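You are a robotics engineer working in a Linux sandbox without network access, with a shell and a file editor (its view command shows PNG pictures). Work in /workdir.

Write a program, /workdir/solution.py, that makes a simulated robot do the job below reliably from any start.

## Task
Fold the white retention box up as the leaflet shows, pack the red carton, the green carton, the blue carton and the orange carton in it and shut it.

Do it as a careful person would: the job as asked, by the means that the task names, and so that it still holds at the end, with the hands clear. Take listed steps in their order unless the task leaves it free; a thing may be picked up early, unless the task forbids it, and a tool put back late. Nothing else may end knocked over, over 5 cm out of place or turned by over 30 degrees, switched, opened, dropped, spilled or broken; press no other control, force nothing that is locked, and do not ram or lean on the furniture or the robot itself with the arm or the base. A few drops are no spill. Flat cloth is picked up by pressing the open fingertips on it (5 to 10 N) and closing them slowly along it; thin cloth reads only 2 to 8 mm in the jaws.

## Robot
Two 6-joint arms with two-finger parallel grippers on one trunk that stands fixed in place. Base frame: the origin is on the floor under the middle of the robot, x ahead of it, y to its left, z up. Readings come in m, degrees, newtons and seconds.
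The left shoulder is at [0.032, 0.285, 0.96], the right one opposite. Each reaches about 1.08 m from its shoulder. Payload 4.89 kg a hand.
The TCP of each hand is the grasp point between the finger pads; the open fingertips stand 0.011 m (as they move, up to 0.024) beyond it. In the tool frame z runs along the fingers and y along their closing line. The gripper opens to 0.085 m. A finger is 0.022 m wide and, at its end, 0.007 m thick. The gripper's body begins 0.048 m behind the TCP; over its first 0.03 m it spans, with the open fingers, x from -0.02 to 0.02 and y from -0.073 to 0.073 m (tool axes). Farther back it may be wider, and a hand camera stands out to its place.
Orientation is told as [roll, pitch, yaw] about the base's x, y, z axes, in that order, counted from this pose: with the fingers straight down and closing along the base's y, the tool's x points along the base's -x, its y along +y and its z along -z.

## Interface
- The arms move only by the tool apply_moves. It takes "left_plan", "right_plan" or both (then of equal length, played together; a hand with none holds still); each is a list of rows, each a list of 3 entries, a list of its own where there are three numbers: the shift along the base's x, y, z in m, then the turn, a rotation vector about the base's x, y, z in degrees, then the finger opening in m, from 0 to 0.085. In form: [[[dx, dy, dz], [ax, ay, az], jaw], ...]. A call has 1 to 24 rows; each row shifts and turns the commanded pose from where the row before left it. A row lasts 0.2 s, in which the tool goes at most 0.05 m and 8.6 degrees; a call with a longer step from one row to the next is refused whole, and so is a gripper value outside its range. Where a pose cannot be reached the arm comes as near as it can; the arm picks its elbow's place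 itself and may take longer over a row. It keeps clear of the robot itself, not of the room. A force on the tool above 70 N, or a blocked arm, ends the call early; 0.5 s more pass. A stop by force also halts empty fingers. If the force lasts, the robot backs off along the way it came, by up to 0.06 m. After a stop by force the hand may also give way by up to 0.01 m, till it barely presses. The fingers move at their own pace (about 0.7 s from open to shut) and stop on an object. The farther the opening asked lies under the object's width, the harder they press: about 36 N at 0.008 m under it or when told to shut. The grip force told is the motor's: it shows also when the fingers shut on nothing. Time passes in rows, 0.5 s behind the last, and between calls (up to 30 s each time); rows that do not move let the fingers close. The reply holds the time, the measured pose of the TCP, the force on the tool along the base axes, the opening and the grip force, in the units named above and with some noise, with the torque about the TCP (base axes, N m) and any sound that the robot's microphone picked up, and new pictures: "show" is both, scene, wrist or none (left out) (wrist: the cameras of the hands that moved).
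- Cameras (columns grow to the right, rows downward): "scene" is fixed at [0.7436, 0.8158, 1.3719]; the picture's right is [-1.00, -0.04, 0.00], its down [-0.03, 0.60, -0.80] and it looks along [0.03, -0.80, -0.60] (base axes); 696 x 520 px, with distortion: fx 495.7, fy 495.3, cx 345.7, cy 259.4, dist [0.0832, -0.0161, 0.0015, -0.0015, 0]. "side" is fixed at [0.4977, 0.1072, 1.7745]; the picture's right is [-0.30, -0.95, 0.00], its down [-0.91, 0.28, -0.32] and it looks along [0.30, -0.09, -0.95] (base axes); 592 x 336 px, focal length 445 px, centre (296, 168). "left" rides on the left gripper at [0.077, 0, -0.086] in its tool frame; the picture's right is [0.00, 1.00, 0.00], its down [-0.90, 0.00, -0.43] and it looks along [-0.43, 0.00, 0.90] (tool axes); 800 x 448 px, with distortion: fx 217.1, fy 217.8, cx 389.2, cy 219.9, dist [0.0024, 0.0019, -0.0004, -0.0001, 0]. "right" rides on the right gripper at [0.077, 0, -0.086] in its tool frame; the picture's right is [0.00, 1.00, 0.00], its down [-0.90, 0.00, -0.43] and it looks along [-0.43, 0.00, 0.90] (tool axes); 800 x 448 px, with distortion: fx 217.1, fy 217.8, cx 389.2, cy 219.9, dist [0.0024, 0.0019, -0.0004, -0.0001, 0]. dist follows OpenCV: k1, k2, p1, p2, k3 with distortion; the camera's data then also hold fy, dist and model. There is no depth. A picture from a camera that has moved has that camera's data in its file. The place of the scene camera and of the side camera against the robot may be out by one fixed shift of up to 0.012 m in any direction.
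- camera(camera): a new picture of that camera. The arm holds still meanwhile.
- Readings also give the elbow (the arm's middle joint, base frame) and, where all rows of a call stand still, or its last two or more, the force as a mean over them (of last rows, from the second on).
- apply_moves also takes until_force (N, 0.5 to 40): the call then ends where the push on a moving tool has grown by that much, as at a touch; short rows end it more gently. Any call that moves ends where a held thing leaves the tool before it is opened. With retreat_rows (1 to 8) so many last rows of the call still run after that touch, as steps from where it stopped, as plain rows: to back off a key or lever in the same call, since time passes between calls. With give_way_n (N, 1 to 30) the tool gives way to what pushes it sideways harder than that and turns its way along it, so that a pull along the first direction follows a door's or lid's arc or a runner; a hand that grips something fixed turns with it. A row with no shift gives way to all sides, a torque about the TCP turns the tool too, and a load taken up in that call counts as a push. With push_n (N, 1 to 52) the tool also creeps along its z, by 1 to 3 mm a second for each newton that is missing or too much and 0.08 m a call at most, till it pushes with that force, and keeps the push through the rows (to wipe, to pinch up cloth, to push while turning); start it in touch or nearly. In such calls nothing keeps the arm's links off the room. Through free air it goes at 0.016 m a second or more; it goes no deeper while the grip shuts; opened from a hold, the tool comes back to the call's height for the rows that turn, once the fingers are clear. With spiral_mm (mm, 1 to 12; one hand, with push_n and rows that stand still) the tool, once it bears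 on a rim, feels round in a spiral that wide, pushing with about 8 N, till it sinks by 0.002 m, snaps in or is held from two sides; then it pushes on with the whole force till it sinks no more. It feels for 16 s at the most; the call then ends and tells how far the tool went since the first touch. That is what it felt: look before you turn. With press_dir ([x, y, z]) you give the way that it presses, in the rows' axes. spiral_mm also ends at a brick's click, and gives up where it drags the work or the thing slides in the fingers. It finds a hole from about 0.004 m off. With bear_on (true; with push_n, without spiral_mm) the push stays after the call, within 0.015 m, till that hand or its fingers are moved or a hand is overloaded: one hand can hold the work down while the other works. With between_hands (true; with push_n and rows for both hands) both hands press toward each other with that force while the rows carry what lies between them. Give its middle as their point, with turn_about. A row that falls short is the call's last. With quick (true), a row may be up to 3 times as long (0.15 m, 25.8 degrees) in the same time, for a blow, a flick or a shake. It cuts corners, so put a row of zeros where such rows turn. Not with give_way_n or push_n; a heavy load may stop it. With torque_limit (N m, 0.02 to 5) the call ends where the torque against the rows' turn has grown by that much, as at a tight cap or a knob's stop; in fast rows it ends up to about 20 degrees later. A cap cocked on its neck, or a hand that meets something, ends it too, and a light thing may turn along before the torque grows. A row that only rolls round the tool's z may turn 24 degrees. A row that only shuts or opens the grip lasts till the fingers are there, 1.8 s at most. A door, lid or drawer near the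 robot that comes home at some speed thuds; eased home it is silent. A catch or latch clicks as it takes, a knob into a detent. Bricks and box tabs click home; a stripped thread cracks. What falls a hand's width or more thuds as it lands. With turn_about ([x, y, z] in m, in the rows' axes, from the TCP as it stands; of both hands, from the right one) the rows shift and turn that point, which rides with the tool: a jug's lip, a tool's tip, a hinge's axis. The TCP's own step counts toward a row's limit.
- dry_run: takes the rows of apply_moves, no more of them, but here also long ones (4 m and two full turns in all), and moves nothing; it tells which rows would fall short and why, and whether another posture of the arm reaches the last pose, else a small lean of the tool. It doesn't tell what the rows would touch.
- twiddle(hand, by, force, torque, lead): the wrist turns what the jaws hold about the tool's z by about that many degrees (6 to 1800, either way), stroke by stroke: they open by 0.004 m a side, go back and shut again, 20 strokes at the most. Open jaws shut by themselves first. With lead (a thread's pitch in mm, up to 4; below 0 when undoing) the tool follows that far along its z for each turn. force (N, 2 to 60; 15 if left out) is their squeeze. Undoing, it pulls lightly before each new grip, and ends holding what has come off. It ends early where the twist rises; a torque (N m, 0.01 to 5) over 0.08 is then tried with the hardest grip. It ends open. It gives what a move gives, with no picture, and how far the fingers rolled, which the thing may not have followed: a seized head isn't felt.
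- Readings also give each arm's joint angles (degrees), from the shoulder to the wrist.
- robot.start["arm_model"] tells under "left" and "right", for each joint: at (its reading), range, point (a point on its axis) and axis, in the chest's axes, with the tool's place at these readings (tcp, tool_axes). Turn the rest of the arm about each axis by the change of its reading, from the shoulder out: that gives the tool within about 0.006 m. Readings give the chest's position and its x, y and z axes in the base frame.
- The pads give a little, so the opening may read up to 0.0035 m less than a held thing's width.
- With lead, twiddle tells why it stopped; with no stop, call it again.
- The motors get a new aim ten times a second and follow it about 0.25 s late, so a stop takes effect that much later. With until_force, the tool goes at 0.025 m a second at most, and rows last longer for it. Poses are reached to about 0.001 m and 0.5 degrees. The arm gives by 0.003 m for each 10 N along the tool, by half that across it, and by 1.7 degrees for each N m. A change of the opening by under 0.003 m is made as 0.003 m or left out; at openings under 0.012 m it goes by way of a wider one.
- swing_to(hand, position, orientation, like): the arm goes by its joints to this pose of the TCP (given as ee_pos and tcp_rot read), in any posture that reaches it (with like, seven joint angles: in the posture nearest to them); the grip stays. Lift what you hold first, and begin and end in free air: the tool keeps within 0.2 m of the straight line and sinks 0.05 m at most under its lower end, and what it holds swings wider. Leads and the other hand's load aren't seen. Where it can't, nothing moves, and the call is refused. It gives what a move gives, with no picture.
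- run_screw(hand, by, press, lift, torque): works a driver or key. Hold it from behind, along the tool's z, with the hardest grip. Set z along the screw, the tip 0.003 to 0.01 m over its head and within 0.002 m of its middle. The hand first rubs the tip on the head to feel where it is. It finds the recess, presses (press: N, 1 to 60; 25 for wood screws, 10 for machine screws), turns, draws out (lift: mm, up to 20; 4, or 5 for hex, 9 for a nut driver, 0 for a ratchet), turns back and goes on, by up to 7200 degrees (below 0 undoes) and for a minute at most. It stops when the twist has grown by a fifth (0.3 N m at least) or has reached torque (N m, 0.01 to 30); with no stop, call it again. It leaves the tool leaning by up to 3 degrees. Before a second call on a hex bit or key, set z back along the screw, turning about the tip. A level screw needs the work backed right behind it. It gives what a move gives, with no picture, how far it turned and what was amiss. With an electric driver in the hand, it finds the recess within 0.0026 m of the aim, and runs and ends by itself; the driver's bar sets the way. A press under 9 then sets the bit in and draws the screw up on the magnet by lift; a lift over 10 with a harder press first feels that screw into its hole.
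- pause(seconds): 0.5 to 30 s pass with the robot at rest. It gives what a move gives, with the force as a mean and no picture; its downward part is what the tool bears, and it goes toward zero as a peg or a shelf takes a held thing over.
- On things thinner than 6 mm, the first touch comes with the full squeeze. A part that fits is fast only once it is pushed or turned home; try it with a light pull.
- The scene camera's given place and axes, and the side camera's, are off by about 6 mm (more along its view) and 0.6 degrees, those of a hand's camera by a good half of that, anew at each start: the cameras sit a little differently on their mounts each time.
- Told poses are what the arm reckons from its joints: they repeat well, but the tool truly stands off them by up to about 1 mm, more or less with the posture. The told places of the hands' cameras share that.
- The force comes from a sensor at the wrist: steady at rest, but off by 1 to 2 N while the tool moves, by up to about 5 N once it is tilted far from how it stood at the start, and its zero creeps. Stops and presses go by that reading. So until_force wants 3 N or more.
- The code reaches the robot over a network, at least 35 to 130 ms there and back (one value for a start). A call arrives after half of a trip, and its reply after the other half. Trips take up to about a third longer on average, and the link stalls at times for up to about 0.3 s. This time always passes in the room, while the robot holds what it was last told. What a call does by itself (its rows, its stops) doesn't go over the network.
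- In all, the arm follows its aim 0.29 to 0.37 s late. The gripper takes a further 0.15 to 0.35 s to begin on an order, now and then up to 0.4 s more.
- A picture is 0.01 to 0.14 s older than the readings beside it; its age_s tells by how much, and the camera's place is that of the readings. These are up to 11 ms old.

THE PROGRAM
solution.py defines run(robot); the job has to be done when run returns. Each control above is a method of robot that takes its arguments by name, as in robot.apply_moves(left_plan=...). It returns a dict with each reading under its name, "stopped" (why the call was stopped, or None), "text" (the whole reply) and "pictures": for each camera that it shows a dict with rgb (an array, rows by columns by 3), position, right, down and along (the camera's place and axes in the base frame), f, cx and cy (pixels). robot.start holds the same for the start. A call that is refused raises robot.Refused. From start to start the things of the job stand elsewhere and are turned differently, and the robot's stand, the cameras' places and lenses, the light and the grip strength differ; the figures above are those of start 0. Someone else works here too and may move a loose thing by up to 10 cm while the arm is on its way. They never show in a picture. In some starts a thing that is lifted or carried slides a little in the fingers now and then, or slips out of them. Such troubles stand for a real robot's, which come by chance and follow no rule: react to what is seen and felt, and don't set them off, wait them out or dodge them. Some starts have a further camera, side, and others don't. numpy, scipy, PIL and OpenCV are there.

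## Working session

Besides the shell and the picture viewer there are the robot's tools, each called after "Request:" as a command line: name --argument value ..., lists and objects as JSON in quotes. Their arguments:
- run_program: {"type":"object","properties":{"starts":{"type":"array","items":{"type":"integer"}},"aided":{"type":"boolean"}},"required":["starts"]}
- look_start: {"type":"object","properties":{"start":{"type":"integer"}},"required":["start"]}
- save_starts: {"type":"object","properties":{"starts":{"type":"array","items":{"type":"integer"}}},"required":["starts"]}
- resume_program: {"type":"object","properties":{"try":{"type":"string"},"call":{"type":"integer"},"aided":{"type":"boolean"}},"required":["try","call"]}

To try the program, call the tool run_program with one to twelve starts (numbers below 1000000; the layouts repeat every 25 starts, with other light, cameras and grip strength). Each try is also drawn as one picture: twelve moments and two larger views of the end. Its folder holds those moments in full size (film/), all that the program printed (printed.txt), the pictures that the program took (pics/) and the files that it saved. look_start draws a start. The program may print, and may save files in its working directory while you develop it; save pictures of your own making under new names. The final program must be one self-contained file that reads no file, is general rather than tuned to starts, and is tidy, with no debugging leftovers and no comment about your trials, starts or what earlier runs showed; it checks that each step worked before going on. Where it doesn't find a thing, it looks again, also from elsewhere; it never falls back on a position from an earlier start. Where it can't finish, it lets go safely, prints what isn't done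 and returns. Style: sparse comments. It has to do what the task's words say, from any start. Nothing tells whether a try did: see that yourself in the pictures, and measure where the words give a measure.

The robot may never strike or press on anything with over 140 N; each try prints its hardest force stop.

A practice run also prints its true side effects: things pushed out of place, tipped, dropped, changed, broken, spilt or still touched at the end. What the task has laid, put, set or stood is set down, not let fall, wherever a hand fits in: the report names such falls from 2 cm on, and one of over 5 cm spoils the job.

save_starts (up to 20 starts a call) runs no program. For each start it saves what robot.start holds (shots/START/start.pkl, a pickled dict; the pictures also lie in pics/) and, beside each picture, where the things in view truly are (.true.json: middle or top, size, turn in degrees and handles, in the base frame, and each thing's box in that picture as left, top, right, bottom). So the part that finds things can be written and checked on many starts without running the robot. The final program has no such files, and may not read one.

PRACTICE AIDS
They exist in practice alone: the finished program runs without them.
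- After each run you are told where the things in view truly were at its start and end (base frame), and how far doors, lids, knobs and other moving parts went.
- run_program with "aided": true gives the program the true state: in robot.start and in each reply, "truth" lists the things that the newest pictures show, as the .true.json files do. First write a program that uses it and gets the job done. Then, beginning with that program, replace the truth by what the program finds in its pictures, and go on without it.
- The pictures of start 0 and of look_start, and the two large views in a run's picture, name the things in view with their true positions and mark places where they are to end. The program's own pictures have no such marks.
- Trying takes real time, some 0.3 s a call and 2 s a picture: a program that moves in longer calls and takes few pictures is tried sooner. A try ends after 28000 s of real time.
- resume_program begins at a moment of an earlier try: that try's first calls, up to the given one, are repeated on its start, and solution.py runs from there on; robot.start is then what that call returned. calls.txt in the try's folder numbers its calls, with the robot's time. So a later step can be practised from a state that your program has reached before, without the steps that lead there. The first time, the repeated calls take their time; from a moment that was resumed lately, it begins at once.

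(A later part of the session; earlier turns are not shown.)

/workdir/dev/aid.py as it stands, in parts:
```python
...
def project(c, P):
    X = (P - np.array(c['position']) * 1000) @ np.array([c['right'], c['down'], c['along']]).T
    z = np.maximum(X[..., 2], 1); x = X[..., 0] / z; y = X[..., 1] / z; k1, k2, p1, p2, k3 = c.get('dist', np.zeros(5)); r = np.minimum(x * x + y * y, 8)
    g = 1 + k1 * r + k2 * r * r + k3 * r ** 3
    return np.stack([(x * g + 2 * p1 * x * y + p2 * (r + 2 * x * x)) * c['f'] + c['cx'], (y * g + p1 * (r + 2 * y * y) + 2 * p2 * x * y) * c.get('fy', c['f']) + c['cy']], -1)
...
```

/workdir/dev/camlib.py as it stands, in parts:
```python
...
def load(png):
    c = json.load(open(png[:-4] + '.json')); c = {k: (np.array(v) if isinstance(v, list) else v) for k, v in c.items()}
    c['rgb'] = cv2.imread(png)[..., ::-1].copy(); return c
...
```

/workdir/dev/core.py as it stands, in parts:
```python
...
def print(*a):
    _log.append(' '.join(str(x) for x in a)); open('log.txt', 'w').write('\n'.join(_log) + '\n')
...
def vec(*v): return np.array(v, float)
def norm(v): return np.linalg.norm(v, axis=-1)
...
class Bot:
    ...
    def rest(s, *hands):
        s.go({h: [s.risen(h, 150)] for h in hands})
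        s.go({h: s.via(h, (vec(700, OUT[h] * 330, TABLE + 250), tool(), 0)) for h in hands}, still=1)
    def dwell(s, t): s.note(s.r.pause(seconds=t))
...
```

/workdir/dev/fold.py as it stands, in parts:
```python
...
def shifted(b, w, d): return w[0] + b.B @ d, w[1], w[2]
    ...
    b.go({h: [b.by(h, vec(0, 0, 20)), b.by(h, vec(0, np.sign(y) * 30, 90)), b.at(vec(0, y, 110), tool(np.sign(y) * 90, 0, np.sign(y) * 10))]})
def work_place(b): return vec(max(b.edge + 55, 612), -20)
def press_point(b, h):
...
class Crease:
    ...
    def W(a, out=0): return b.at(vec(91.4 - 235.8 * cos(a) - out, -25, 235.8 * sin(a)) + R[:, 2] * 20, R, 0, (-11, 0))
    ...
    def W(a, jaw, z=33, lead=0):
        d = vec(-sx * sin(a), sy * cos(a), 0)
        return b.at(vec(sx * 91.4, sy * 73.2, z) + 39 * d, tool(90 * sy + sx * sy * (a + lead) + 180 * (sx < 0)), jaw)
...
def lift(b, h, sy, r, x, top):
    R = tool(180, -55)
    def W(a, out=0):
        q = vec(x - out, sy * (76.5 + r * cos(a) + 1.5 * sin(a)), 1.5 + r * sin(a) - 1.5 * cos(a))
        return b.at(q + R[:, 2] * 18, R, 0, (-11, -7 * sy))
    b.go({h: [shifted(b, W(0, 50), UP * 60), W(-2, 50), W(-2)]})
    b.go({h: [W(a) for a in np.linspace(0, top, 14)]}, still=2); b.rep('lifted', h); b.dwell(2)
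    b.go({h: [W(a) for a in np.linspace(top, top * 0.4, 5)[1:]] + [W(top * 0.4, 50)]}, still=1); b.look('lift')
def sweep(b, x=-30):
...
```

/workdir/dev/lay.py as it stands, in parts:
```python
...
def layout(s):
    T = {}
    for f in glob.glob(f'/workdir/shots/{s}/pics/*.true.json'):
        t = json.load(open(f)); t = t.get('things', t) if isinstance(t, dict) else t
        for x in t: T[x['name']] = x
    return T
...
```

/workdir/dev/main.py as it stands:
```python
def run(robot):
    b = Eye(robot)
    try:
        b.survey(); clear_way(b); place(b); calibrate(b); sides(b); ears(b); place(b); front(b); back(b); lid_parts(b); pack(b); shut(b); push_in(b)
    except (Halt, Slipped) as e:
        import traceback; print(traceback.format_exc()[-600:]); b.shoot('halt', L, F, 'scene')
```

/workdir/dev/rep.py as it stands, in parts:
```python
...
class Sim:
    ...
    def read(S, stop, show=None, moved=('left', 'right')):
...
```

```bash
cd /workdir/runs; cut -c1-170 033_start24/log.txt; echo; grep -v "^look\|^ear\|^fork" 033_start0/log.txt | cut -c1-200; grep "^look place" 033_start0/log.txt | cut -c1-200
```

```text
look survey t=3 tip [ 82.1 294.9 225.5] F [-0.1 -0.   0.4] o [-0.7  0.1 -0.3]  box [756. -29. 741.] 154.0 0
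edge 505.0 [np.int64(505), np.int64(506)]
blue {'name': 'blue carton', 'centre': [0.702, -0.39, 0.75], 'size': [0.066, 0.036, 0.021], 'yaw': -117.0, 'tilt': 0, 'foot_top_z': [0.74, 0.761]}
grasp blue left 0 0
grip 35.1 t=12 tip [110.2 348.8   7.3] F [-0.3 -0.2  0.9] o [-0.4 -0.  -0.4]  box [756. -29. 741.] 154.0 0
put 35.1 t=17 tip [129.1 426.9   7.8] F [-0.9 -0.1  0.9] o [-0.4  0.1 -0.2]  box [756. -29. 741.] 154.0 0
blue {'name': 'blue carton', 'centre': [0.685, -0.469, 0.75], 'size': [0.066, 0.036, 0.021], 'yaw': -117.0, 'tilt': 0, 'foot_top_z': [0.74, 0.761]}
look place t=27 tip [ -0.1 160.  129.9] F [-0.2 -0.2 -1. ] o [0.3 0.2 0.5]  box [756. -29. 741.] 154.0 0
press t=30 tip [  0.2 159.9   3.2] F [ 1.  -0.8  8.2] o [-1.5 -0.5  7.6]  box [756. -29. 741.] 154.0 0
drag t=35 tip [ -0.8 161.3  -4. ] F [-1.1  0.7  0.6] o [-0.   0.6  0.6]  box [641.  13. 766.] 164.0 48
  note ['heard: thud, thud']
look place t=38 tip [-219.  -322.7  129.6] F [-0.2 -0.3 -1.2] o [ 0.1 -0.6 -0.7]  box [397. 198.   2.] -2.0 180
  note ['right hand out of reach, approached as far as the arm can: row 10 (row 10: the arm would meet the other arm; short by 0.023 m and 7.0 degrees)']
STOP None t=41 tip [-107.3  -75.2   71.8] F [ 5.8 11.1 -3. ] o [ -6.8 -12.5   1.9]  box [397. 198.   2.] -2.0 180
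Traceback (most recent call last):
  File "solution.py", line 427, in run
    b.survey(); clear_way(b); place(b); calibrate(b); sides(b); ears(b); place(b); front(b); back(b); lid_parts(b); pack(b); shut(b); push_in(b)
                              ~~~~~^^^
  File "solution.py", line 131, in place
    b.go({h: [b.at(p + 9 * UP, R)] for h, (p, R) in grip.items()})
    ~~~~^^^^^^^^^^^^^^^^^^^^^^^^^^^^^^^^^^^^^^^^^^^^^^^^^^^^^^^^^^
  File "solution.py", line 85, in go
    s.rep('STOP ' + why[:90], h); raise Halt
                                  ^^^^^^^^^^
<run_path>.Halt


edge 503.0 [np.int64(503), np.int64(504)]
green {'name': 'green carton', 'centre': [0.845, 0.325, 0.75], 'size': [0.066, 0.036, 0.021], 'yaw': -139.0, 'tilt': 0, 'foot_top_z': [0.74, 0.761]}
grasp green left 0 0
grip 35.3 t=11 tip [-165.5  323.2    7.1] F [-0.2 -0.2  1. ] o [ 0.3  0.4 -0.1]  box [758. -28. 741.] -41.0 0
put 35.3 t=16 tip [-269.2  333.2    7.5] F [0.2 0.1 0.9] o [0.1 0.8 0.1]  box [758. -28. 741.] -41.0 0
green {'name': 'green carton', 'centre': [0.774, 0.4, 0.75], 'size': [0.066, 0.036, 0.021], 'yaw': -139.0, 'tilt': 0, 'foot_top_z': [0.74, 0.761]}
press t=28 tip [ -0.4 160.8   3.4] F [-1.4 -1.   6.3] o [-0.2 -1.5  8.8]  box [758. -28. 741.] -41.0 0
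drag t=35 tip [ -0.6 160.9   3.4] F [ 3.6 -0.8  8.5] o [ 3.8 -0.9  8.8]  box [631. -18. 742.] -12.0 0
press t=41 tip [  0.  159.3   3.5] F [-1.8 -0.2  7.6] o [-1.4 -1.3  8.5]  box [630. -18. 741.] -12.0 0
drag t=43 tip [  2.2 159.7   3.4] F [ 4.1 -0.6  9.1] o [-1.1  3.2  8.4]  box [618. -19. 741.] -4.0 0
press t=49 tip [ -0.5 159.8   3.3] F [-1.5 -0.   7.4] o [-1.2 -1.   8. ]  box [618. -20. 741.] -4.0 0
drag t=51 tip [  1.6 159.8   3.4] F [3.3 0.1 6.7] o [-1.   2.9  6.6]  box [614. -19. 741.] -2.0 0
tilted t=70 tip [-79.4 -22.3 135.1] F [ 0.2  0.2 -3.2] o [-5.4  1.8 24.9] FW=1 LS=6 RS=40 BW=13 RLW=6 RBE=1 box [637. -21. 801.] -1.0 40
side t=88 tip [-64.8 -24.4  20.5] F [-7.7 -0.3 17.2] o [-4.6  0.6 35. ] LFE=-43 LS=152 LBE=-43 RS=15 RLW=1 RBE=1 box [623. -21. 741.] 0.0 0
side t=105 tip [ 66.8 -25.1  20.9] F [11.8 -1.4 17.7] o [-4.5  0.5 35.2] LFE=-34 LS=89 RFE=-40 LBE=-34 RS=151 RLW=1 RBE=-40 box [624. -21. 741.] 0.0 0
press t=230 tip [ -0.2 159.6   3.3] F [-1.3  0.3  6.7] o [-1.5 -0.3 11. ] LFE=87 LS=85 RFE=82 LBE=84 RS=84 RLW=1 RBE=83 box [626. -21. 741.] 2.0 0
drag t=232 tip [  1.9 159.5   3.4] F [3.4 0.2 7.3] o [ 4.4 -0.9  7.8] LFE=87 LS=85 RFE=82 LBE=84 RS=84 RLW=1 RBE=83 box [615. -20. 742.] 1.0 0
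  note ["right hand out of reach, approached as far as the arm can: row 7 (row 7: the arm would meet the robot's body; short by 0.014 m and 0.0 degrees)"]
STOP None t=243 tip [-127.1 -171.9   22.6] F [ 1.4  1.  -1.2] o [-8.6  2.1 36.4] LFE=87 LS=85 RFE=82 LBE=84 RS=84 RLW=1 RBE=83 box [615. -20. 741.] 0.0 0
k(b); shut(b); push_in(b)
                                                                                   ~~~~~^^^
  File "solution.py", line 217, in front
    lift(b, F, -1, 88, -86, 88); sweep(b); tuck(b); seat(b); unhold(b, L, 150); b.look('front')
    ~~~~^^^^^^^^^^^^^^^^^^^^^^^
  File "solution.py", line 188, in lift
    b.go({h: [shifted(b, W(0, 50), UP * 60), W(-2, 50), W(-2)]})
    ~~~~^^^^^^^^^^^^^^^^^^^^^^^^^^^^^^^^^^^^^^^^^^^^^^^^^^^^^^^^
  File "solution.py", line 85, in go
    s.rep('STOP ' + why[:90], h); raise Halt
                                  ^^^^^^^^^^
<run_path>.Halt

look place t=25 tip [  0.4 159.6 129.5] F [ 0.3 -0.2  0.9] o [-0.5  0.5  0. ]  box [758. -28. 741.] -41.0 0
look place t=38 tip [-76.  146.2 130.3] F [-0.2  0.1 -0.1] o [ 0.3  0.1 -1. ]  box [630. -18. 742.] -12.0 0
look place t=46 tip [-23.  159.  130.4] F [0.2 0.1 0.3] o [ 0.3  0.1 -0.6]  box [618. -20. 742.] -4.0 0
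look place t=54 tip [ -9.5 158.8 130.5] F [-0.2  0.1 -0.4] o [ 0.4  0.9 -0.3]  box [614. -19. 742.] -2.0 0
look place t=226 tip [ -0.2 159.6 129.9] F [-0.4  0.3 -0.3] o [ 0.6  0.2 -0.7] LFE=87 LS=85 RFE=82 LBE=84 RS=84 RLW=1 RBE=83 box [626. -21. 741.] 2.0 0
look place t=235 tip [ -3.4 159.8 130.2] F [-0.1  0.7 -0.5] o [ 0.4  0.8 -0.4] LFE=87 LS=85 RFE=82 LBE=84 RS=84 RLW=1 RBE=83 box [614. -20. 742.] 0.0 0
```

View /workdir/runs/033_start24/film.png

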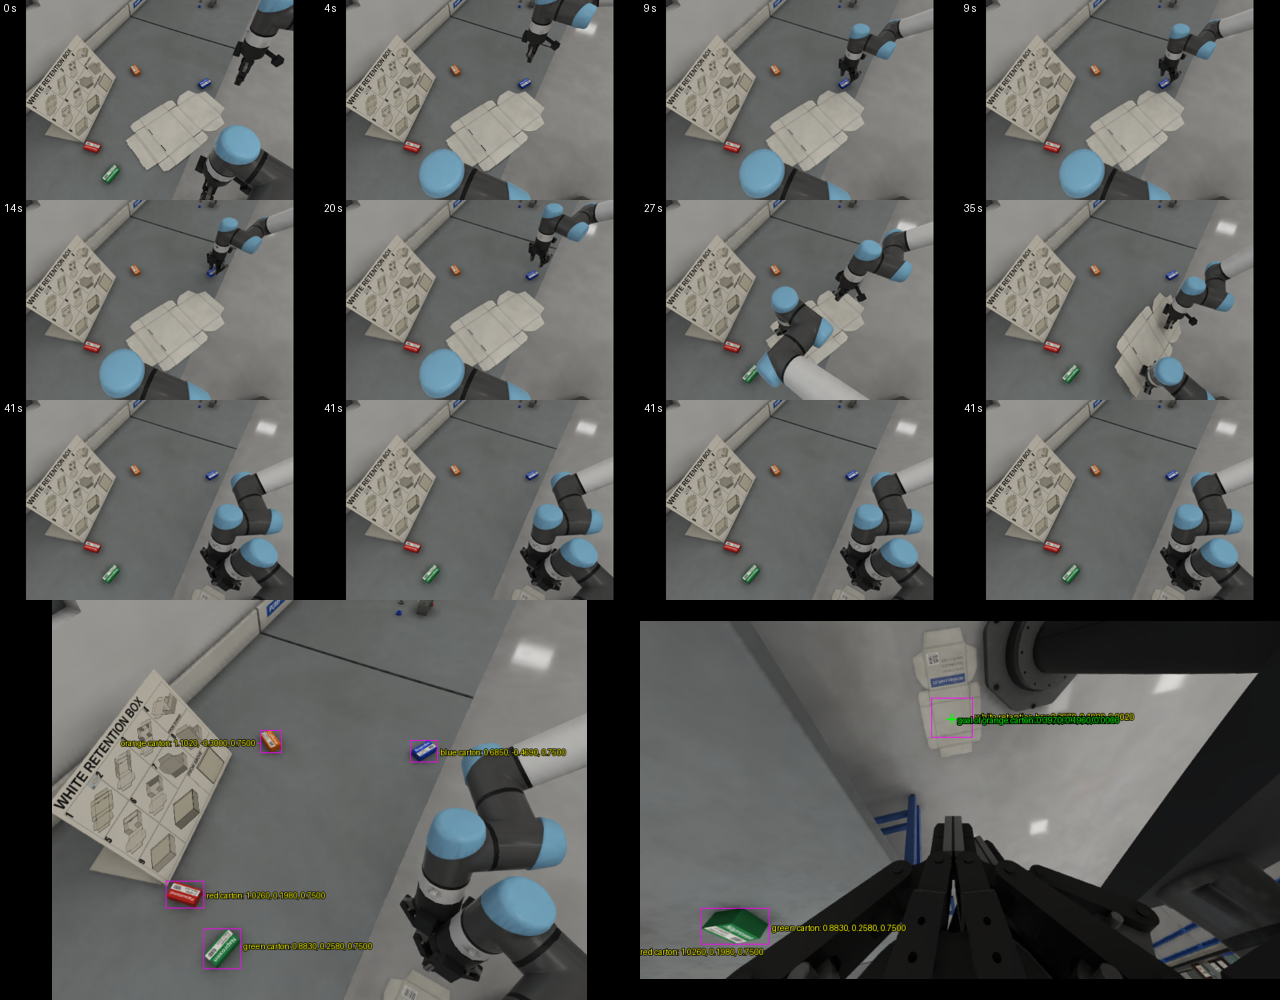

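```bash
cd /workdir/dev; cat > g3.py <<'EOF'
exec(open('core.py').read() + open('fold.py').read() + open('carry.py').read() + open('aid.py').read()); del print
from lay import layout
E = {}
for s in range(25):
    o = pickle.load(open(f'/workdir/shots/{s}/start.pkl', 'rb')); out = []
    x, y = np.meshgrid(np.arange(480, 720.), np.arange(-560, 561., 10), indexing='ij')
    for h in (L, F, 'side', 'scene'):
        c = o['pictures'][h]; u = project(c, np.stack([x, y, 0 * x + TABLE], -1)).astype('f4')
        im = cv2.GaussianBlur(cv2.remap(c['rgb'].astype('f4'), u[..., 0], u[..., 1], 1, borderValue=(np.nan,) * 3), (1, 7), 1.5)
        g = np.nanmedian(np.c_[(im[:-4] - im[4:]).mean(2), np.zeros(236)], 1); out.append('%d(%.0f)' % (482 + g.argmax(), g.max()))
    b = layout(s)['white retention box']; print(s, out, b['centre'][0])
EOF
python g3.py
```

```text
0 ['566(2)', '567(3)', '573(1)', '583(18)'] 0.758
1 ['582(2)', '617(4)', '625(2)', '628(10)'] 0.748
2 ['566(2)', '598(2)', '616(11)', '609(11)'] 0.802
3 ['562(3)', '574(13)', '571(9)', '558(2)'] 0.774
4 ['531(2)', '560(7)', '568(14)', '580(19)'] 0.729
5 ['562(5)', '566(14)', '564(14)', '564(7)'] 0.828
6 ['561(7)', '565(17)', '565(5)', '577(15)'] 0.796
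7 ['567(6)', '562(13)', '565(16)', '633(2)'] 0.802
8 ['542(2)', '619(10)', '628(15)', '617(11)'] 0.825
9 ['561(3)', '560(4)', '571(12)', '576(20)'] 0.752
10 ['562(5)', '522(2)', '577(13)', '574(2)'] 0.787
11 ['546(2)', '587(2)', '611(7)', '608(7)'] 0.826
12 ['569(9)', '567(15)', '568(12)', '583(2)'] 0.76
13 ['573(7)', '566(14)', '571(9)', '573(7)'] 0.807
14 ['584(2)', '619(8)', '616(16)', '607(7)'] 0.844
15 ['564(11)', '571(19)', '577(10)', '579(19)'] 0.735
16 ['568(10)', '561(12)', '558(13)', '576(2)'] 0.731
17 ['563(2)', '615(8)', '608(8)', '592(1)'] 0.806
18 ['557(2)', '609(6)', '624(12)', '627(19)'] 0.815
19 ['565(4)', '566(5)', '572(4)', '566(1)'] 0.749
20 ['569(7)', '571(15)', '570(14)', '587(19)'] 0.829
21 ['619(9)', '583(2)', '624(9)', '619(9)'] 0.812
22 ['571(16)', '574(15)', '580(6)', '579(3)'] 0.767
23 ['617(17)', '620(19)', '619(15)', '604(3)'] 0.831
24 ['527(2)', '576(1)', '623(19)', '617(7)'] 0.756
```

```bash
cd /workdir/runs; grep "^look\|^ear" 033_start0/log.txt | sed 's/tip.*o \[[^]]*\]//' | tail -24 | cut -c1-170; grep -h "side\|ear" 02[0-3]_start19/log.txt | sed 's/tip.*other \[[^]]*\]//' | cut -c1-150 | tail -14
```

```text
look survey t=4   box [758. -28. 741.] -41.0 0
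look place t=25   box [758. -28. 741.] -41.0 0
look place t=38   box [630. -18. 742.] -12.0 0
look place t=46   box [618. -20. 742.] -4.0 0
look place t=54   box [614. -19. 742.] -2.0 0
look calibrate t=58   box [614. -19. 742.] -2.0 0
look calibrate t=60   box [614. -19. 742.] -2.0 0
look tilt t=78  FW=1 LS=1 RS=15 RLW=1 RBE=1 box [622. -21. 742.] 0.0 0
look hold t=81  FW=1 LS=1 RS=15 RLW=1 RBE=1 box [622. -21. 741.] 0.0 0
look near side t=96  LFE=-34 LS=90 LBE=-34 RS=15 RLW=1 RBE=1 box [624. -21. 741.] 0.0 0
look far side t=112  LFE=-34 LS=89 RFE=-37 LBE=-34 RS=90 RLW=1 RBE=-37 box [624. -21. 741.] 0.0 0
ear t=124  LFE=151 LS=90 RFE=-37 LBE=-34 RS=90 RLW=1 RBE=-37 box [625. -22. 741.] 1.0 0
look ear t=138  LFE=87 LS=86 RFE=-37 LBE=-34 RS=90 RLW=1 RBE=-37 box [626. -23. 741.] 1.0 0
ear t=150  LFE=87 LS=86 RFE=143 LBE=-34 RS=87 RLW=1 RBE=-37 box [626. -22. 741.] 1.0 0
look ear t=163  LFE=87 LS=86 RFE=82 LBE=-34 RS=85 RLW=1 RBE=-37 box [626. -22. 741.] 1.0 0
look unhold t=165  LFE=87 LS=86 RFE=82 LBE=-34 RS=85 RLW=1 RBE=-37 box [625. -22. 741.] 1.0 0
look hold F t=171  LFE=87 LS=86 RFE=82 LBE=-34 RS=85 RLW=1 RBE=-37 box [625. -22. 741.] 1.0 0
ear t=182  LFE=87 LS=86 RFE=82 LBE=-34 RS=86 RLW=1 RBE=146 box [625. -20. 741.] 2.0 0
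look ear t=195  LFE=87 LS=86 RFE=82 LBE=-34 RS=84 RLW=1 RBE=83 box [626. -21. 741.] 2.0 0
ear t=207  LFE=87 LS=89 RFE=82 LBE=145 RS=84 RLW=1 RBE=83 box [626. -21. 741.] 2.0 0
look ear t=221  LFE=87 LS=85 RFE=82 LBE=84 RS=84 RLW=1 RBE=83 box [626. -21. 741.] 2.0 0
look place t=226  LFE=87 LS=85 RFE=82 LBE=84 RS=84 RLW=1 RBE=83 box [626. -21. 741.] 2.0 0
look place t=235  LFE=87 LS=85 RFE=82 LBE=84 RS=84 RLW=1 RBE=83 box [614. -20. 742.] 0.0 0
look hold L t=240  LFE=87 LS=85 RFE=82 LBE=84 RS=84 RLW=1 RBE=83 box [614. -20. 741.] 0.0 0
ear rest t=130  RS=86 LS=86 LFE=83 RBE=82 RFE=82 LBE=-36 RLW=1 box [654. -22. 741.] 2.0 0
ear t=141  RS=86 LS=86 LFE=83 RBE=82 RFE=82 LBE=146 RLW=1 box [654. -22. 741.] 2.0 0
ear rest t=150  RS=86 LS=85 LFE=83 RBE=82 RFE=82 LBE=83 RLW=1 box [654. -22. 741.] 2.0 0
clear t=212  RS=90 LS=90 LFE=87 RBE=82 RFE=87 LBE=83 FW=53 WT=55 RLW=1 IW=2 box [639. -20. 741.] 0.0 0
ear t=80  LS=89 RS=90 RFE=-37 LBE=-36 RBE=-37 LFE=146 box [653. -22. 741.] 2.0 0
ear rest t=93  LS=87 RS=90 RFE=-37 LBE=-36 RBE=-37 LFE=84 box [653. -23. 741.] 2.0 0
ear t=105  LS=87 RS=87 RFE=144 LBE=-36 RBE=-37 LFE=84 box [653. -23. 741.] 2.0 0
ear rest t=118  LS=87 RS=85 RFE=83 LBE=-36 RBE=-37 LFE=84 box [653. -23. 741.] 1.0 0
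ear t=136  LS=87 RS=89 RFE=83 LBE=-36 RBE=145 LFE=84 RLW=1 box [653. -23. 741.] 1.0 0
ear rest t=150  LS=87 RS=87 RFE=83 LBE=-36 RBE=84 LFE=84 RLW=1 box [653. -23. 741.] 1.0 0
ear t=161  LS=87 RS=87 RFE=83 LBE=145 RBE=84 LFE=84 RLW=1 box [654. -23. 741.] 1.0 0
ear rest t=175  LS=85 RS=87 RFE=83 LBE=84 RBE=84 LFE=84 RLW=1 box [655. -22. 741.] 0.0 0
clear t=259  LS=88 RS=88 RFE=86 LBE=84 RBE=83 FW=52 LFE=86 WT=40 IW=54 RLW=1 box [638. -19. 741.] 0.0 0
clear t=251  IW=67 RBE=83 RS=88 WT=33 LFE=86 FW=52 LBE=84 RFE=86 LS=88 box [638. -20. 741.] 0.0 0
```

```bash
cd /workdir/dev; python - <<'EOF'
s = open('aid.py').read()
a = s.index("            x, y = np.meshgrid")
s = s[:a] + """            found = []
            for h in (L, F):
                x, y = np.meshgrid(np.arange(500, 700.), pics[h]['position'][1] * 1000 + np.arange(-300, 301., 6), indexing='ij')
                u = project(pics[h], np.stack([x, y, 0 * x + TABLE], -1)).astype('f4')
                im = cv2.blur(cv2.remap(pics[h]['rgb'].astype('f4'), u[..., 0], u[..., 1], 1, borderValue=(np.nan,) * 3), (1, 1))
                g = np.nan_to_num(norm(np.median(im[:-6] - im[6:], 1))); w = np.maximum(g - g.max() / 2, 0) * (abs(np.arange(len(g)) - g.argmax()) < 8)
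                found.append(503 + w @ np.arange(len(g)) / w.sum()); print('edge', found[-1], g.max(), np.sort(g)[-20])
            if abs(found[0] - found[1]) > 15: raise Halt
            s.edge = np.mean(found)
"""
open('aid.py', 'w').write(s)
s = open('core.py').read().replace("vec(700, OUT[h] * 330, TABLE + 250)", "vec(720, OUT[h] * 330, TABLE + 260)"); open('core.py', 'w').write(s)
s = open('fold.py').read().replace("max(b.edge + 55, 612)", "max(b.edge + 56, 620)").replace("shifted(b, W(0, 50), UP * 60), W(-2, 50), W(-2)]", "shifted(b, W(0, 32), UP * 60), W(-2, 32), W(-2)]").replace("W(top * 0.4, 50)]}, still=1)", "W(top * 0.4, 36)]}, still=1)")
open('fold.py', 'w').write(s)
EOF
cat > data.py <<'EOF'
import pickle, glob, cv2, hashlib, numpy as np, os
def looks(run):
    d = glob.glob('/workdir/runs/%s*' % run)[0]; R = pickle.load(open(d + '/looks.pkl', 'rb')); idx = {}
    for f in glob.glob(d + '/pics/*.png'):
        im = np.ascontiguousarray(cv2.imread(f)[..., ::-1]); idx[hashlib.md5(im).hexdigest()] = im
    for r in R:
        for p in r['pics'].values(): p['rgb'] = idx[p['md5']]
    return R
EOF
cat > g4.py <<'EOF'
exec(open('core.py').read() + open('fold.py').read() + open('carry.py').read() + open('aid.py').read()); del print
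import data
for run in ('033_start24', '033_start0'):
    pics = data.looks(run)[0]['pics']; found = []
    src = open('aid.py').read(); import textwrap; s = type('S', (), {})()
    exec(textwrap.dedent(src[src.index("            found = []"):]))
EOF
python g4.py; cat core.py fold.py carry.py aid.py main.py > ../solution.py
```

```text
edge 616.7160339568912 31.289104 3.1246142
edge 617.7702447453635 25.253462 1.9153062
edge 572.3233116198553 38.881355 1.2130848
edge 575.5395261766439 40.42057 1.4841456
```

Request:
run_program --starts '[24,0]' --aided true

```text
start 24: the program ran to its end; ended at 69 s after 57 calls; force stops 0; side effects: none; picture: runs/034_start24/film.png
truly, at the start (base frame, m): white retention box middle [0.756, -0.029, 0.741], turned 154.0 degrees; red carton middle [1.026, 0.198, 0.75], turned 9.0 degrees; white retention box inside top [0.755, -0.031, 0.743], turned 154.0 degrees; green carton middle [0.883, 0.258, 0.75], turned 79.0 degrees; blue carton middle [0.702, -0.39, 0.75], turned -117.0 degrees; orange carton middle [1.102, -0.3, 0.75], turned 147.0 degrees; white retention box right front ear middle [0.694, 0.114, 0.741], turned to -0.0 degrees (shut 90.0, open 0.0); white retention box right side middle [0.65, 0.022, 0.741], turned to -0.0 degrees (shut 90.0, open 0.0); white retention box right lid wing middle [0.571, -0.167, 0.741], turned to 0.0 degrees (shut 90.0, open 0.0); white retention box lid flap middle [0.628, -0.295, 0.741], turned to 0.0 degrees (shut 90.0, open 0.0); white retention box lid middle [0.669, -0.211, 0.741], turned to -0.0 degrees (shut 90.0, open 0.0); white retention box right back ear middle [0.605, -0.071, 0.741], turned to 0.0 degrees (shut 90.0, open 0.0); white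 retention box back wall middle [0.711, -0.123, 0.741], turned to -0.0 degrees (shut 90.0, open 0.0); white retention box front wall middle [0.801, 0.064, 0.741], turned to -0.0 degrees (shut 90.0, open 0.0); white retention box wall top middle [0.814, 0.091, 0.741], turned to -0.0 degrees (shut 90.0, open 0.0); white retention box inner wall middle [0.827, 0.117, 0.741], turned to -0.0 degrees (shut 90.0, open 0.0)
truly, at the end (base frame, m): white retention box middle [0.678, 0.02, 0.742], turned 178.0 degrees; red carton middle [1.026, 0.198, 0.75], turned 9.0 degrees; white retention box inside top [0.678, 0.018, 0.743], turned 178.0 degrees; green carton middle [0.883, 0.258, 0.75], turned 79.0 degrees; blue carton middle [0.708, -0.47, 0.75], turned -117.0 degrees; orange carton middle [1.102, -0.3, 0.75], turned 147.0 degrees; white retention box front wall middle [0.682, 0.123, 0.742], turned to -0.0 degrees (shut 90.0, open 0.0); white retention box wall top middle [0.683, 0.153, 0.742], turned to 0.2 degrees (shut 90.0, open 0.0); white retention box lid middle [0.671, -0.182, 0.741], turned to 0.0 degrees (shut 90.0, open 0.0); white retention box inner wall middle [0.685, 0.182, 0.742], turned to 0.0 degrees (shut 90.0, open 0.0); white retention box back wall middle [0.674, -0.084, 0.742], turned to -0.0 degrees (shut 90.0, open 0.0); white retention box right front ear middle [0.564, 0.127, 0.742], turned to 0.1 degrees (shut 90.0, open 0.0); white retention box right lid wing middle [0.563, -0.181, 0.741], turned to -0.0 degrees (shut 90.0, open 0.0); white retention box left lid wing middle [0.778, -0.189, 0.742], turned to 0.2 degrees (shut 90.0, open 0.0); white retention box right back ear middle [0.556, -0.078, 0.742], turned to -0.0 degrees (shut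 90.0, open 0.0); white retention box lid flap middle [0.667, -0.275, 0.742], turned to 0.2 degrees (shut 90.0, open 0.0)
truly, parts that move: white retention box right front ear turns from 90 (shut) to 0 (open) degrees: -0 at the start, -0 to 0.1 on the way, 0.1 at the end; white retention box right side turns from 90 (shut) to 0 (open) degrees: -0 at the start, -0 to 0.1 on the way, 0.1 at the end; white retention box right lid wing turns from 90 (shut) to 0 (open) degrees: 0 at the start, 0 to 0 on the way, -0 at the end; white retention box lid flap turns from 90 (shut) to 0 (open) degrees: 0 at the start, 0 to 0.2 on the way, 0.2 at the end; white retention box lid turns from 90 (shut) to 0 (open) degrees: -0 at the start, -0 to 0.1 on the way, 0 at the end; white retention box right back ear turns from 90 (shut) to 0 (open) degrees: 0 at the start, 0 to 0 on the way, -0 at the end; white retention box back wall turns from 90 (shut) to 0 (open) degrees: -0 at the start, -0 to -0 on the way, -0 at the end; white retention box front wall turns from 90 (shut) to 0 (open) degrees: -0 at the start, -0 to -0 on the way, -0 at the end

start 0: the program ran to its end; ended at 358 s after 213 calls; force stops 1, the hardest at 70 N; side effects: ret box is still touched; picture: runs/034_start0/film.png
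truly, at the start (base frame, m): white retention box middle [0.758, -0.028, 0.741], turned -41.0 degrees; red carton middle [0.907, 0.421, 0.75], turned 113.0 degrees; white retention box inside top [0.759, -0.027, 0.743], turned -41.0 degrees; green carton middle [0.845, 0.325, 0.75], turned -139.0 degrees; blue carton middle [0.665, -0.337, 0.75], turned 31.0 degrees; orange carton middle [0.868, -0.366, 0.75], turned 47.0 degrees; white retention box inner wall middle [0.652, -0.151, 0.741], turned to -0.0 degrees (shut 90.0, open 0.0); white retention box wall top middle [0.671, -0.129, 0.741], turned to -0.0 degrees (shut 90.0, open 0.0); white retention box left front ear middle [0.602, -0.029, 0.741], turned to -0.0 degrees (shut 90.0, open 0.0); white retention box front wall middle [0.691, -0.106, 0.741], turned to -0.0 degrees (shut 90.0, open 0.0); white retention box left side middle [0.669, 0.049, 0.741], turned to -0.0 degrees (shut 90.0, open 0.0); white retention box right front ear middle [0.78, -0.183, 0.741], turned to -0.0 degrees (shut 90.0, open 0.0); white retention box left back ear middle [0.736, 0.126, 0.741], turned to 0.0 degrees (shut 90.0, open 0.0); white retention box left lid wing middle [0.811, 0.197, 0.741], turned to 0.0 degrees (shut 90.0, open 0.0); white retention box right side middle [0.848, -0.106, 0.741], turned to -0.0 degrees (shut 90.0, open 0.0)
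truly, at the end (base frame, m): white retention box middle [0.637, -0.02, 0.741], turned 0.0 degrees; red carton middle [0.907, 0.421, 0.75], turned 113.0 degrees; white retention box inside top [0.637, -0.018, 0.743], turned 0.0 degrees; green carton middle [0.754, 0.471, 0.75], turned -139.0 degrees; blue carton middle [0.665, -0.337, 0.75], turned 31.0 degrees; orange carton middle [0.868, -0.366, 0.75], turned 47.0 degrees; white retention box inner wall middle [0.637, -0.089, 0.768], turned to 85.8 degrees (shut 90.0, open 0.0); white retention box front wall middle [0.637, -0.096, 0.768], turned to 89.5 degrees (shut 90.0, open 0.0); white retention box wall top middle [0.637, -0.093, 0.794], turned to 93.4 degrees (shut 90.0, open 0.0); white retention box right front ear middle [0.699, -0.093, 0.768], turned to 89.6 degrees (shut 90.0, open 0.0); white retention box right side middle [0.729, -0.02, 0.768], turned to 89.6 degrees (shut 90.0, open 0.0); white retention box left front ear middle [0.574, -0.093, 0.768], turned to 89.6 degrees (shut 90.0, open 0.0); white retention box left side middle [0.546, -0.019, 0.768], turned to 89.6 degrees (shut 90.0, open 0.0); white retention box right back ear middle [0.7, 0.057, 0.768], turned to 83.0 degrees (shut 90.0, open 0.0); white retention box left back ear middle [0.575, 0.057, 0.768], turned to 83.8 degrees (shut 90.0, open 0.0); white retention box back wall middle [0.638, 0.084, 0.744], turned to 5.0 degrees (shut 90.0, open 0.0)
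truly, parts that move: white retention box inner wall turns from 90 (shut) to 0 (open) degrees: -0 at the start, -0 to 109.6 on the way, 85.8 at the end; white retention box wall top turns from 90 (shut) to 0 (open) degrees: -0 at the start, -0 to 95.6 on the way, 93.4 at the end; white retention box left front ear turns from 90 (shut) to 0 (open) degrees: -0 at the start, -68 to 144.3 on the way, 89.6 at the end; white retention box front wall turns from 90 (shut) to 0 (open) degrees: -0 at the start, -0 to 91.5 on the way, 89.5 at the end; white retention box left side turns from 90 (shut) to 0 (open) degrees: -0 at the start, -0 to 157.8 on the way, 89.6 at the end; white retention box right front ear turns from 90 (shut) to 0 (open) degrees: -0 at the start, -71.7 to 143.5 on the way, 89.6 at the end; white retention box left back ear turns from 90 (shut) to 0 (open) degrees: 0 at the start, -68 to 144.9 on the way, 83.8 at the end; white retention box left lid wing turns from 90 (shut) to 0 (open) degrees: 0 at the start, 0 to 0.2 on the way, 0.1 at the end
```

```bash
cd /workdir/runs; grep -v "carton" 034_start24/log.txt | cut -c1-170 | tail -24; echo; sed -n '/look hold L/,$p' 034_start0/log.txt | sed 's/[LR][FB]E=[0-9]* //g; s/[LR]S=[0-9]* //g' | cut -c1-170
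```

```text
put 35.1 t=16 tip [149.9 417.8   7.6] F [ 0.2 -0.2  0.2] o [-0.6 -0.5 -0.1]  box [756. -29. 741.] 154.0 0
look place t=26 tip [  0.3 159.5 130.3] F [ 0.4  0.3 -0.8] o [-0.3 -0.6  0.1]  box [756. -29. 741.] 154.0 0
press t=29 tip [  0.  160.2   3.2] F [-1.1  0.5  6.6] o [-1.7 -0.1  7.3]  box [756. -29. 741.] 154.0 0
drag t=34 tip [  0.6 161.7   3.1] F [-0.   3.1  7.4] o [4.2 1.  6.8]  box [702.  15. 742.] 169.0 0
look place t=36 tip [ -6.7 151.7 129.8] F [ 0.1 -0.4 -0.8] o [ 0.   0.2 -0.2]  box [701.  16. 742.] 170.0 0
press t=40 tip [  0.2 159.7   3.1] F [-1.5  1.2  7.1] o [-1.6 -0.   8.3]  box [701.  16. 742.] 170.0 0
drag t=42 tip [  0.9 160.    3.1] F [-0.9  0.7  8.3] o [ 3.4 -1.   8. ]  box [691.  18. 742.] 173.0 0
look place t=45 tip [  0.8 158.2 130. ] F [ 0.5 -0.8 -0.9] o [ 0.3 -0.3  0.3]  box [691.  18. 742.] 173.0 0
press t=48 tip [  0.3 160.    3.3] F [-1.5  0.3  6.2] o [-1.3  0.1  8.4]  box [691.  18. 742.] 173.0 0
drag t=50 tip [  0.1 160.    3.2] F [-3.  -0.6  9.3] o [ 4.1 -0.2  5.1]  box [685.  19. 742.] 176.0 0
look place t=53 tip [ -1.2 159.1 130.1] F [ 1.3 -0.4 -0.6] o [ 0.1  0.6 -0.2]  box [685.  19. 742.] 176.0 0
press t=56 tip [  0.4 159.3   3. ] F [-2.3  0.1  7.3] o [-0.2 -0.3  6.1]  box [685.  19. 741.] 176.0 0
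drag t=59 tip [  0.9 159.8   3. ] F [ 0.2 -2.   8. ] o [ 4.3 -0.8  7. ]  box [681.  19. 742.] 177.0 0
look place t=62 tip [  0.1 157.8 130.4] F [ 0.6  0.2 -1. ] o [ 0.2  0.2 -0.7]  box [681.  18. 742.] 177.0 0
press t=65 tip [  0.1 160.    3.1] F [-1.2  0.4  7.1] o [-1.  -0.1  7.4]  box [681.  18. 741.] 177.0 0
drag t=68 tip [  0.3 160.9   3.2] F [0.1 1.8 8.7] o [ 3.8 -0.2  7. ]  box [679.  19. 741.] 178.0 0
Traceback (most recent call last):
  File "solution.py", line 431, in run
    b.survey(); clear_way(b); place(b); calibrate(b); sides(b); ears(b); place(b); front(b); back(b); lid_parts(b); pack(b); shut(b); push_in(b)
                              ~~~~~^^^
  File "solution.py", line 140, in place
    raise Halt
<run_path>.Halt


look hold L t=248 tip [26.7 17.8  6. ] F [-8.6  2.4 32. ] o [ 0.8  0.9 -0.8] RLW=1 box [632. -20. 741.] 1.0 0
lifted t=254 tip [-77.6 -88.1  70.3] F [ 1.7 -1.4 -1. ] o [-8.1  2.2 36.3] IW=3 WT=4 FW=90 RLW=1 box [632. -20. 741.] 1.0 0
look lift t=260 tip [27.7 17.8  6. ] F [-7.8  1.9 36.2] o [ 1.7  0.9 -1. ] IW=1 WT=1 FW=48 RLW=1 box [632. -20. 741.] 1.0 0
wall up t=265 tip [-30.2 -83.1  93. ] F [ 1.1 -0.5  0.5] o [-6.  -0.3 33.7] IW=3 WT=4 FW=86 RLW=1 box [633. -20. 741.] 1.0 0
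top over t=270 tip [-28.9 -58.1  58.8] F [ -0.8 -11.5  20.2] o [-6.   2.3 35.2] IW=28 WT=58 FW=91 RLW=1 box [633. -20. 741.] 1.0 0
down t=275 tip [-31.9 -35.9  23.1] F [1.3 2.2 3.5] o [-6.3  2.4 35.7] IW=60 WT=82 FW=88 RLW=1 box [633. -20. 741.] 0.0 0
look sweep t=280 tip [27.  18.4  6.2] F [-3.7 -0.9 35.2] o [1.3 0.5 0. ] IW=31 WT=44 FW=52 RLW=1 box [633. -20. 741.] 0.0 0
wall t=284 tip [-30.  -43.7  65. ] F [-0.1 -2.1  0.7] o [-4.1  1.4 35.5] IW=31 WT=44 FW=88 RLW=1 box [633. -20. 741.] 0.0 0
tuck 62.8 t=285 tip [-29.9 -52.1  54.3] F [ 2.4 -1.2  1.3] o [-4.2  1.4 35.4] IW=31 WT=44 FW=89 RLW=1 box [633. -20. 741.] 0.0 0
tuck 60.1 t=287 tip [-30.1 -52.1  45.9] F [ 0.  -0.3  1.2] o [-4.   1.4 35.1] IW=36 WT=54 FW=89 RLW=1 box [633. -20. 741.] 0.0 0
tuck 56.1 t=288 tip [-29.5 -52.5  38.8] F [ 2.5 -0.5  1.5] o [-4.   1.3 35.4] IW=40 WT=61 FW=89 RLW=1 box [633. -20. 741.] 0.0 0
tuck 50.8 t=290 tip [-30.5 -54.   32.7] F [ 1.2 -2.8  1.8] o [-4.   1.9 35.6] IW=46 WT=67 FW=89 RLW=1 box [633. -20. 741.] 0.0 0
  (left the tool) stopped in row 2 (right hand): the held thing left the tool; the commanded pose is now the measured one
tuck 44.3 t=293 tip [-29.6 -56.8  28.1] F [ 2.1 -0.5  1.2] o [-3.8  1.9 35.1] IW=50 WT=74 FW=89 RLW=1 box [633. -20. 741.] 0.0 0
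tuck 35.3 t=294 tip [-30.1 -60.7  24.5] F [ 2.5 -0.3  3.6] o [-3.4  1.3 35.1] IW=56 WT=81 FW=90 RLW=1 box [633. -20. 741.] 0.0 0
tuck 26.5 t=295 tip [-30.  -65.6  22.8] F [ 0.9 -2.1  5.5] o [-3.6  2.  35.1] IW=62 WT=90 FW=89 RLW=1 box [633. -20. 741.] 0.0 0
tuck 22.9 t=297 tip [-30.2 -67.   17.6] F [ 0.1 -2.1  9.8] o [-3.1  1.9 35. ] IW=64 WT=96 FW=90 RLW=1 box [633. -20. 741.] 0.0 0
pinch 9.7 t=300 tip [-30.  -73.6  19.5] F [-1.2 -3.3  1.6] o [-3.2  1.9 35.3] IW=110 WT=71 FW=90 RLW=1 box [633. -20. 741.] 0.0 0
pinch 9.2 t=302 tip [-29.9 -73.5  19.5] F [-2.4 -4.3  6.4] o [-3.   1.8 34.9] IW=109 WT=71 FW=90 RLW=1 box [633. -20. 741.] 0.0 0
look tucked t=307 tip [27.6 18.5  6.3] F [-3.   1.4 35.1] o [-0.5  0.1 -0.7] IW=104 WT=75 FW=90 RLW=1 box [633. -20. 741.] 0.0 0
  note ['heard: click, click']
seated t=310 tip [-10.8 -71.5  54.6] F [-9.5  0.4 38.7] o [-0.5  1.3 33.2] IW=86 WT=94 FW=90 RLW=1 box [634. -20. 741.] 0.0 0
look front t=312 tip [ -2.2 150.8  94.5] F [0.2 0.4 0.2] o [ 0.3  0.5 -0.3] IW=86 WT=94 FW=90 RLW=1 box [633. -20. 741.] 0.0 0
look hold back t=318 tip [ -4.2 150.4  94.5] F [-0.3  0.   0.6] o [-8.5 -2.3 31.9] IW=86 WT=94 FW=90 RLW=1 box [634. -20. 741.] 0.0 0
lifted t=329 tip [-70.2  77.2 196.9] F [-2.3  1.4 -0.9] o [-7.6 -2.1 34.6] IW=86 WT=94 FW=90 LF=2 RLW=1 box [634. -20. 741.] 0.0 0
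look lift t=334 tip [-106.4  255.8  109.4] F [-2.   0.7 -1.4] o [-6.6  0.2 35.6] IW=86 WT=94 FW=90 LF=2 RLW=1 box [635. -19. 741.] 0.0 0
look back t=336 tip [-171.2  280.   200.3] F [-1.2  0.2 -0.1] o [-6.4  0.1 36.1] IW=86 WT=94 FW=90 LF=2 BW=5 RLW=1 box [636. -19. 741.] 0.0 0
fork 6.7 t=341 tip [-120.4  235.3   15.1] F [-2.6  0.5  1. ] o [-3.8  0.5 35.1] IW=86 WT=94 FW=90 LF=2 BW=5 RLW=1 box [636. -19. 741.] 0.0 0
wing t=346 tip [-77.6 232.9  46.9] F [-2.3 -0.2  1.4] o [-3.3  0.9 35. ] IW=86 WT=94 FW=90 L=38 LF=1 BW=5 RLW=1 box [636. -20. 741.] 0.0 0
look wing fork t=356 tip [-103.8  342.5   53.5] F [-1.8  0.   0.6] o [-3.9  0.  34.9] IW=86 WT=94 FW=90 L=38 LF=1 BW=5 RLW=1 box [636. -20. 741.] 0.0 0
STOP stopped in row 6 (left hand): the force on the tool passed its limit at 70 N (the readings t=358 tip [ -8.1 351.   47.2] F [-3.2  0.9  3.2] o [-2.1 -0.9  5.3] IW=86 
                                                                         ~~~~~~~~~^^^
  File "solution.py", line 255, in lid_parts
    wing_fork(b, -1); wing_fork(b, 1); flap_fork(b); wing_press(b, -1); wing_press(b, 1)
                      ~~~~~~~~~^^^^^^
  File "solution.py", line 230, in wing_fork
    b.go({L: [W(0, 70, 215)]}, still=2); b.go({L: [W(0, 70), W(0, 6)]}, still=2); b.rep('fork %.1f' % b.width(L))
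    ~~~~^^^^^^^^^^^^^^^^^^^^^^^^^^^^^^^
  File "solution.py", line 85, in go
    s.rep('STOP ' + why[:90], h); raise Halt
                                  ^^^^^^^^^^
<run_path>.Halt
```

```bash
cd /workdir/dev; cat > v1.py <<'EOF'
import data, cv2, numpy as np, sys
R = data.looks(sys.argv[1]); print([(i, r['tag']) for i, r in enumerate(R)]) if len(sys.argv) < 4 else 0
ims = []
for i in eval(sys.argv[2]):
    for n, p in R[i]['pics'].items():
        im = cv2.resize(p['rgb'][..., ::-1], (520, 291), interpolation=cv2.INTER_AREA); cv2.putText(im, '%d %s %s' % (i, R[i]['tag'], n), (3, 14), 0, .5, (0, 255, 255)); ims.append(im)
while len(ims) % 3: ims.append(ims[0] * 0)
cv2.imwrite('../tmp/a.png', np.vstack([np.hstack(ims[i:i + 3]) for i in range(0, len(ims), 3)]))
EOF
python v1.py 034_start0 "[11,12,15,22,23,24]"
```

```text
[(0, 'survey'), (1, 'survey'), (2, 'carton green'), (3, 'carton green'), (4, 'place'), (5, 'place'), (6, 'place'), (7, 'place'), (8, 'place'), (9, 'calibrate'), (10, 'calibrate'), (11, 'tilt'), (12, 'hold'), (13, 'near side'), (14, 'far side'), (15, 'ear'), (16, 'ear'), (17, 'unhold'), (18, 'hold F'), (19, 'ear'), (20, 'ear'), (21, 'place'), (22, 'place'), (23, 'hold L'), (24, 'lift'), (25, 'sweep'), (26, 'tucked'), (27, 'front'), (28, 'hold back'), (29, 'lift'), (30, 'back'), (31, 'wing fork'), (32, 'halt')]
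```

View /workdir/tmp/a.png

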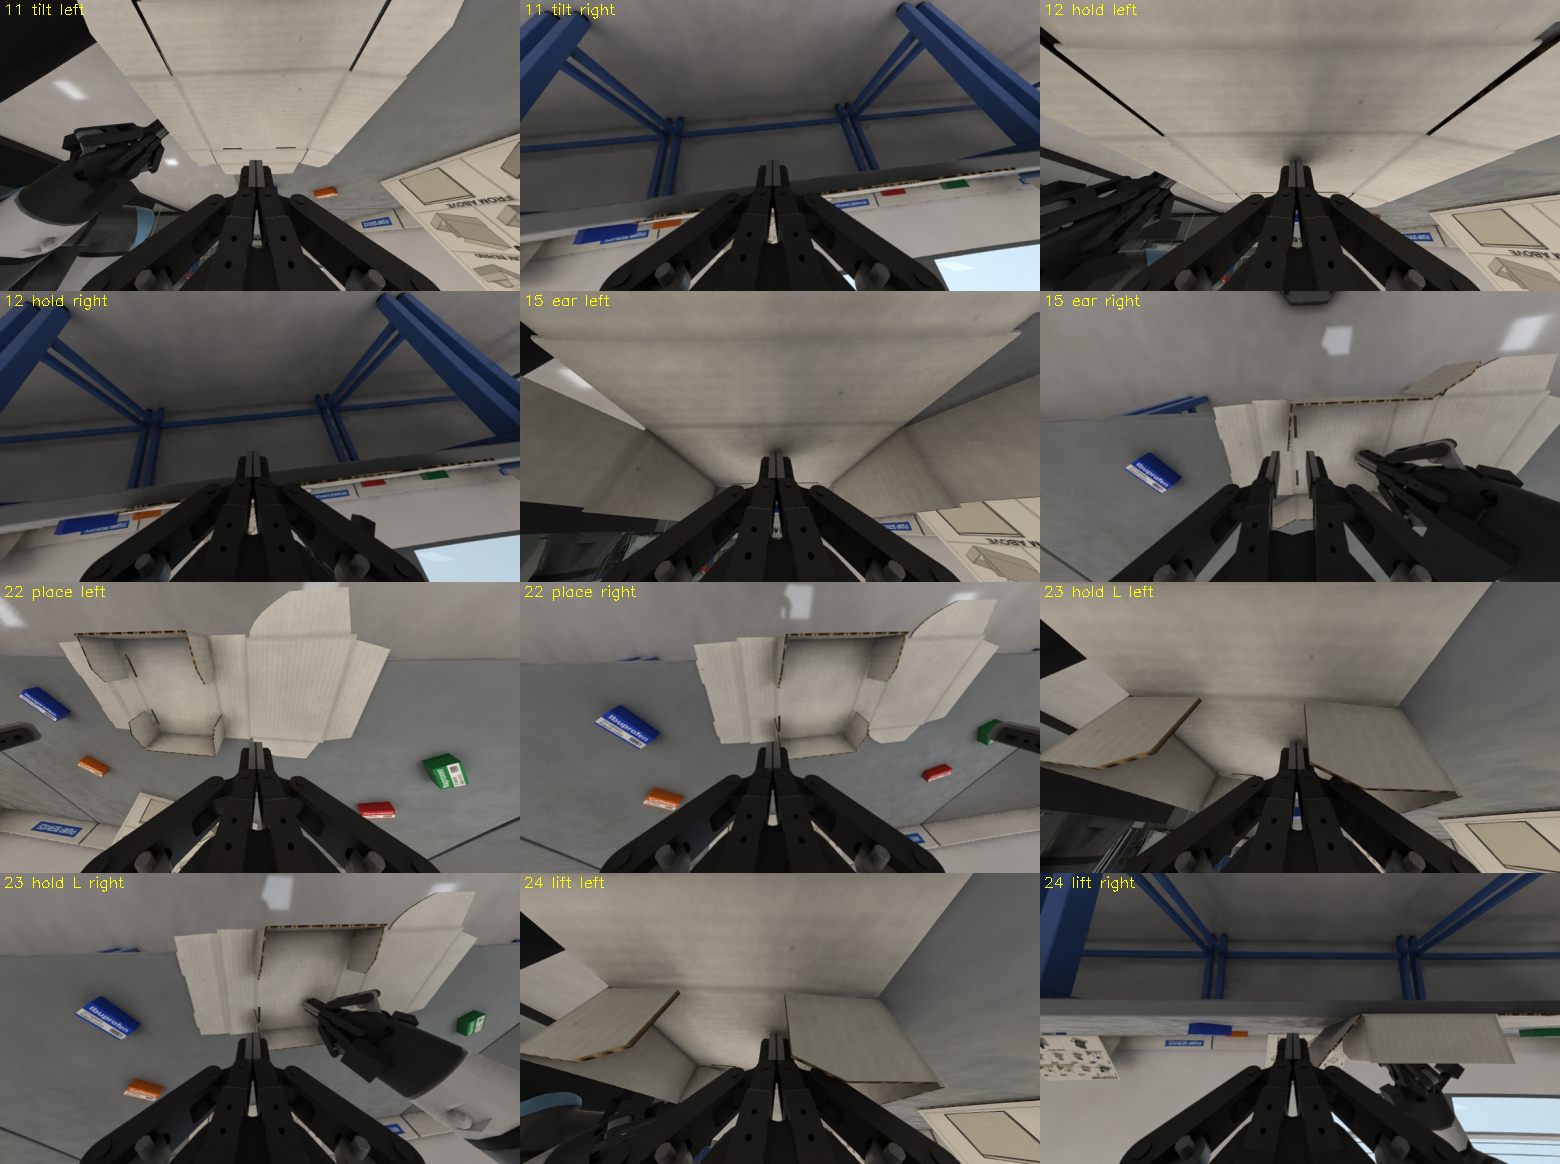

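```bash
cd /workdir/dev; python v1.py 034_start0 "[25,27,28,30,31,2]" q
```

```text
(no output)
```

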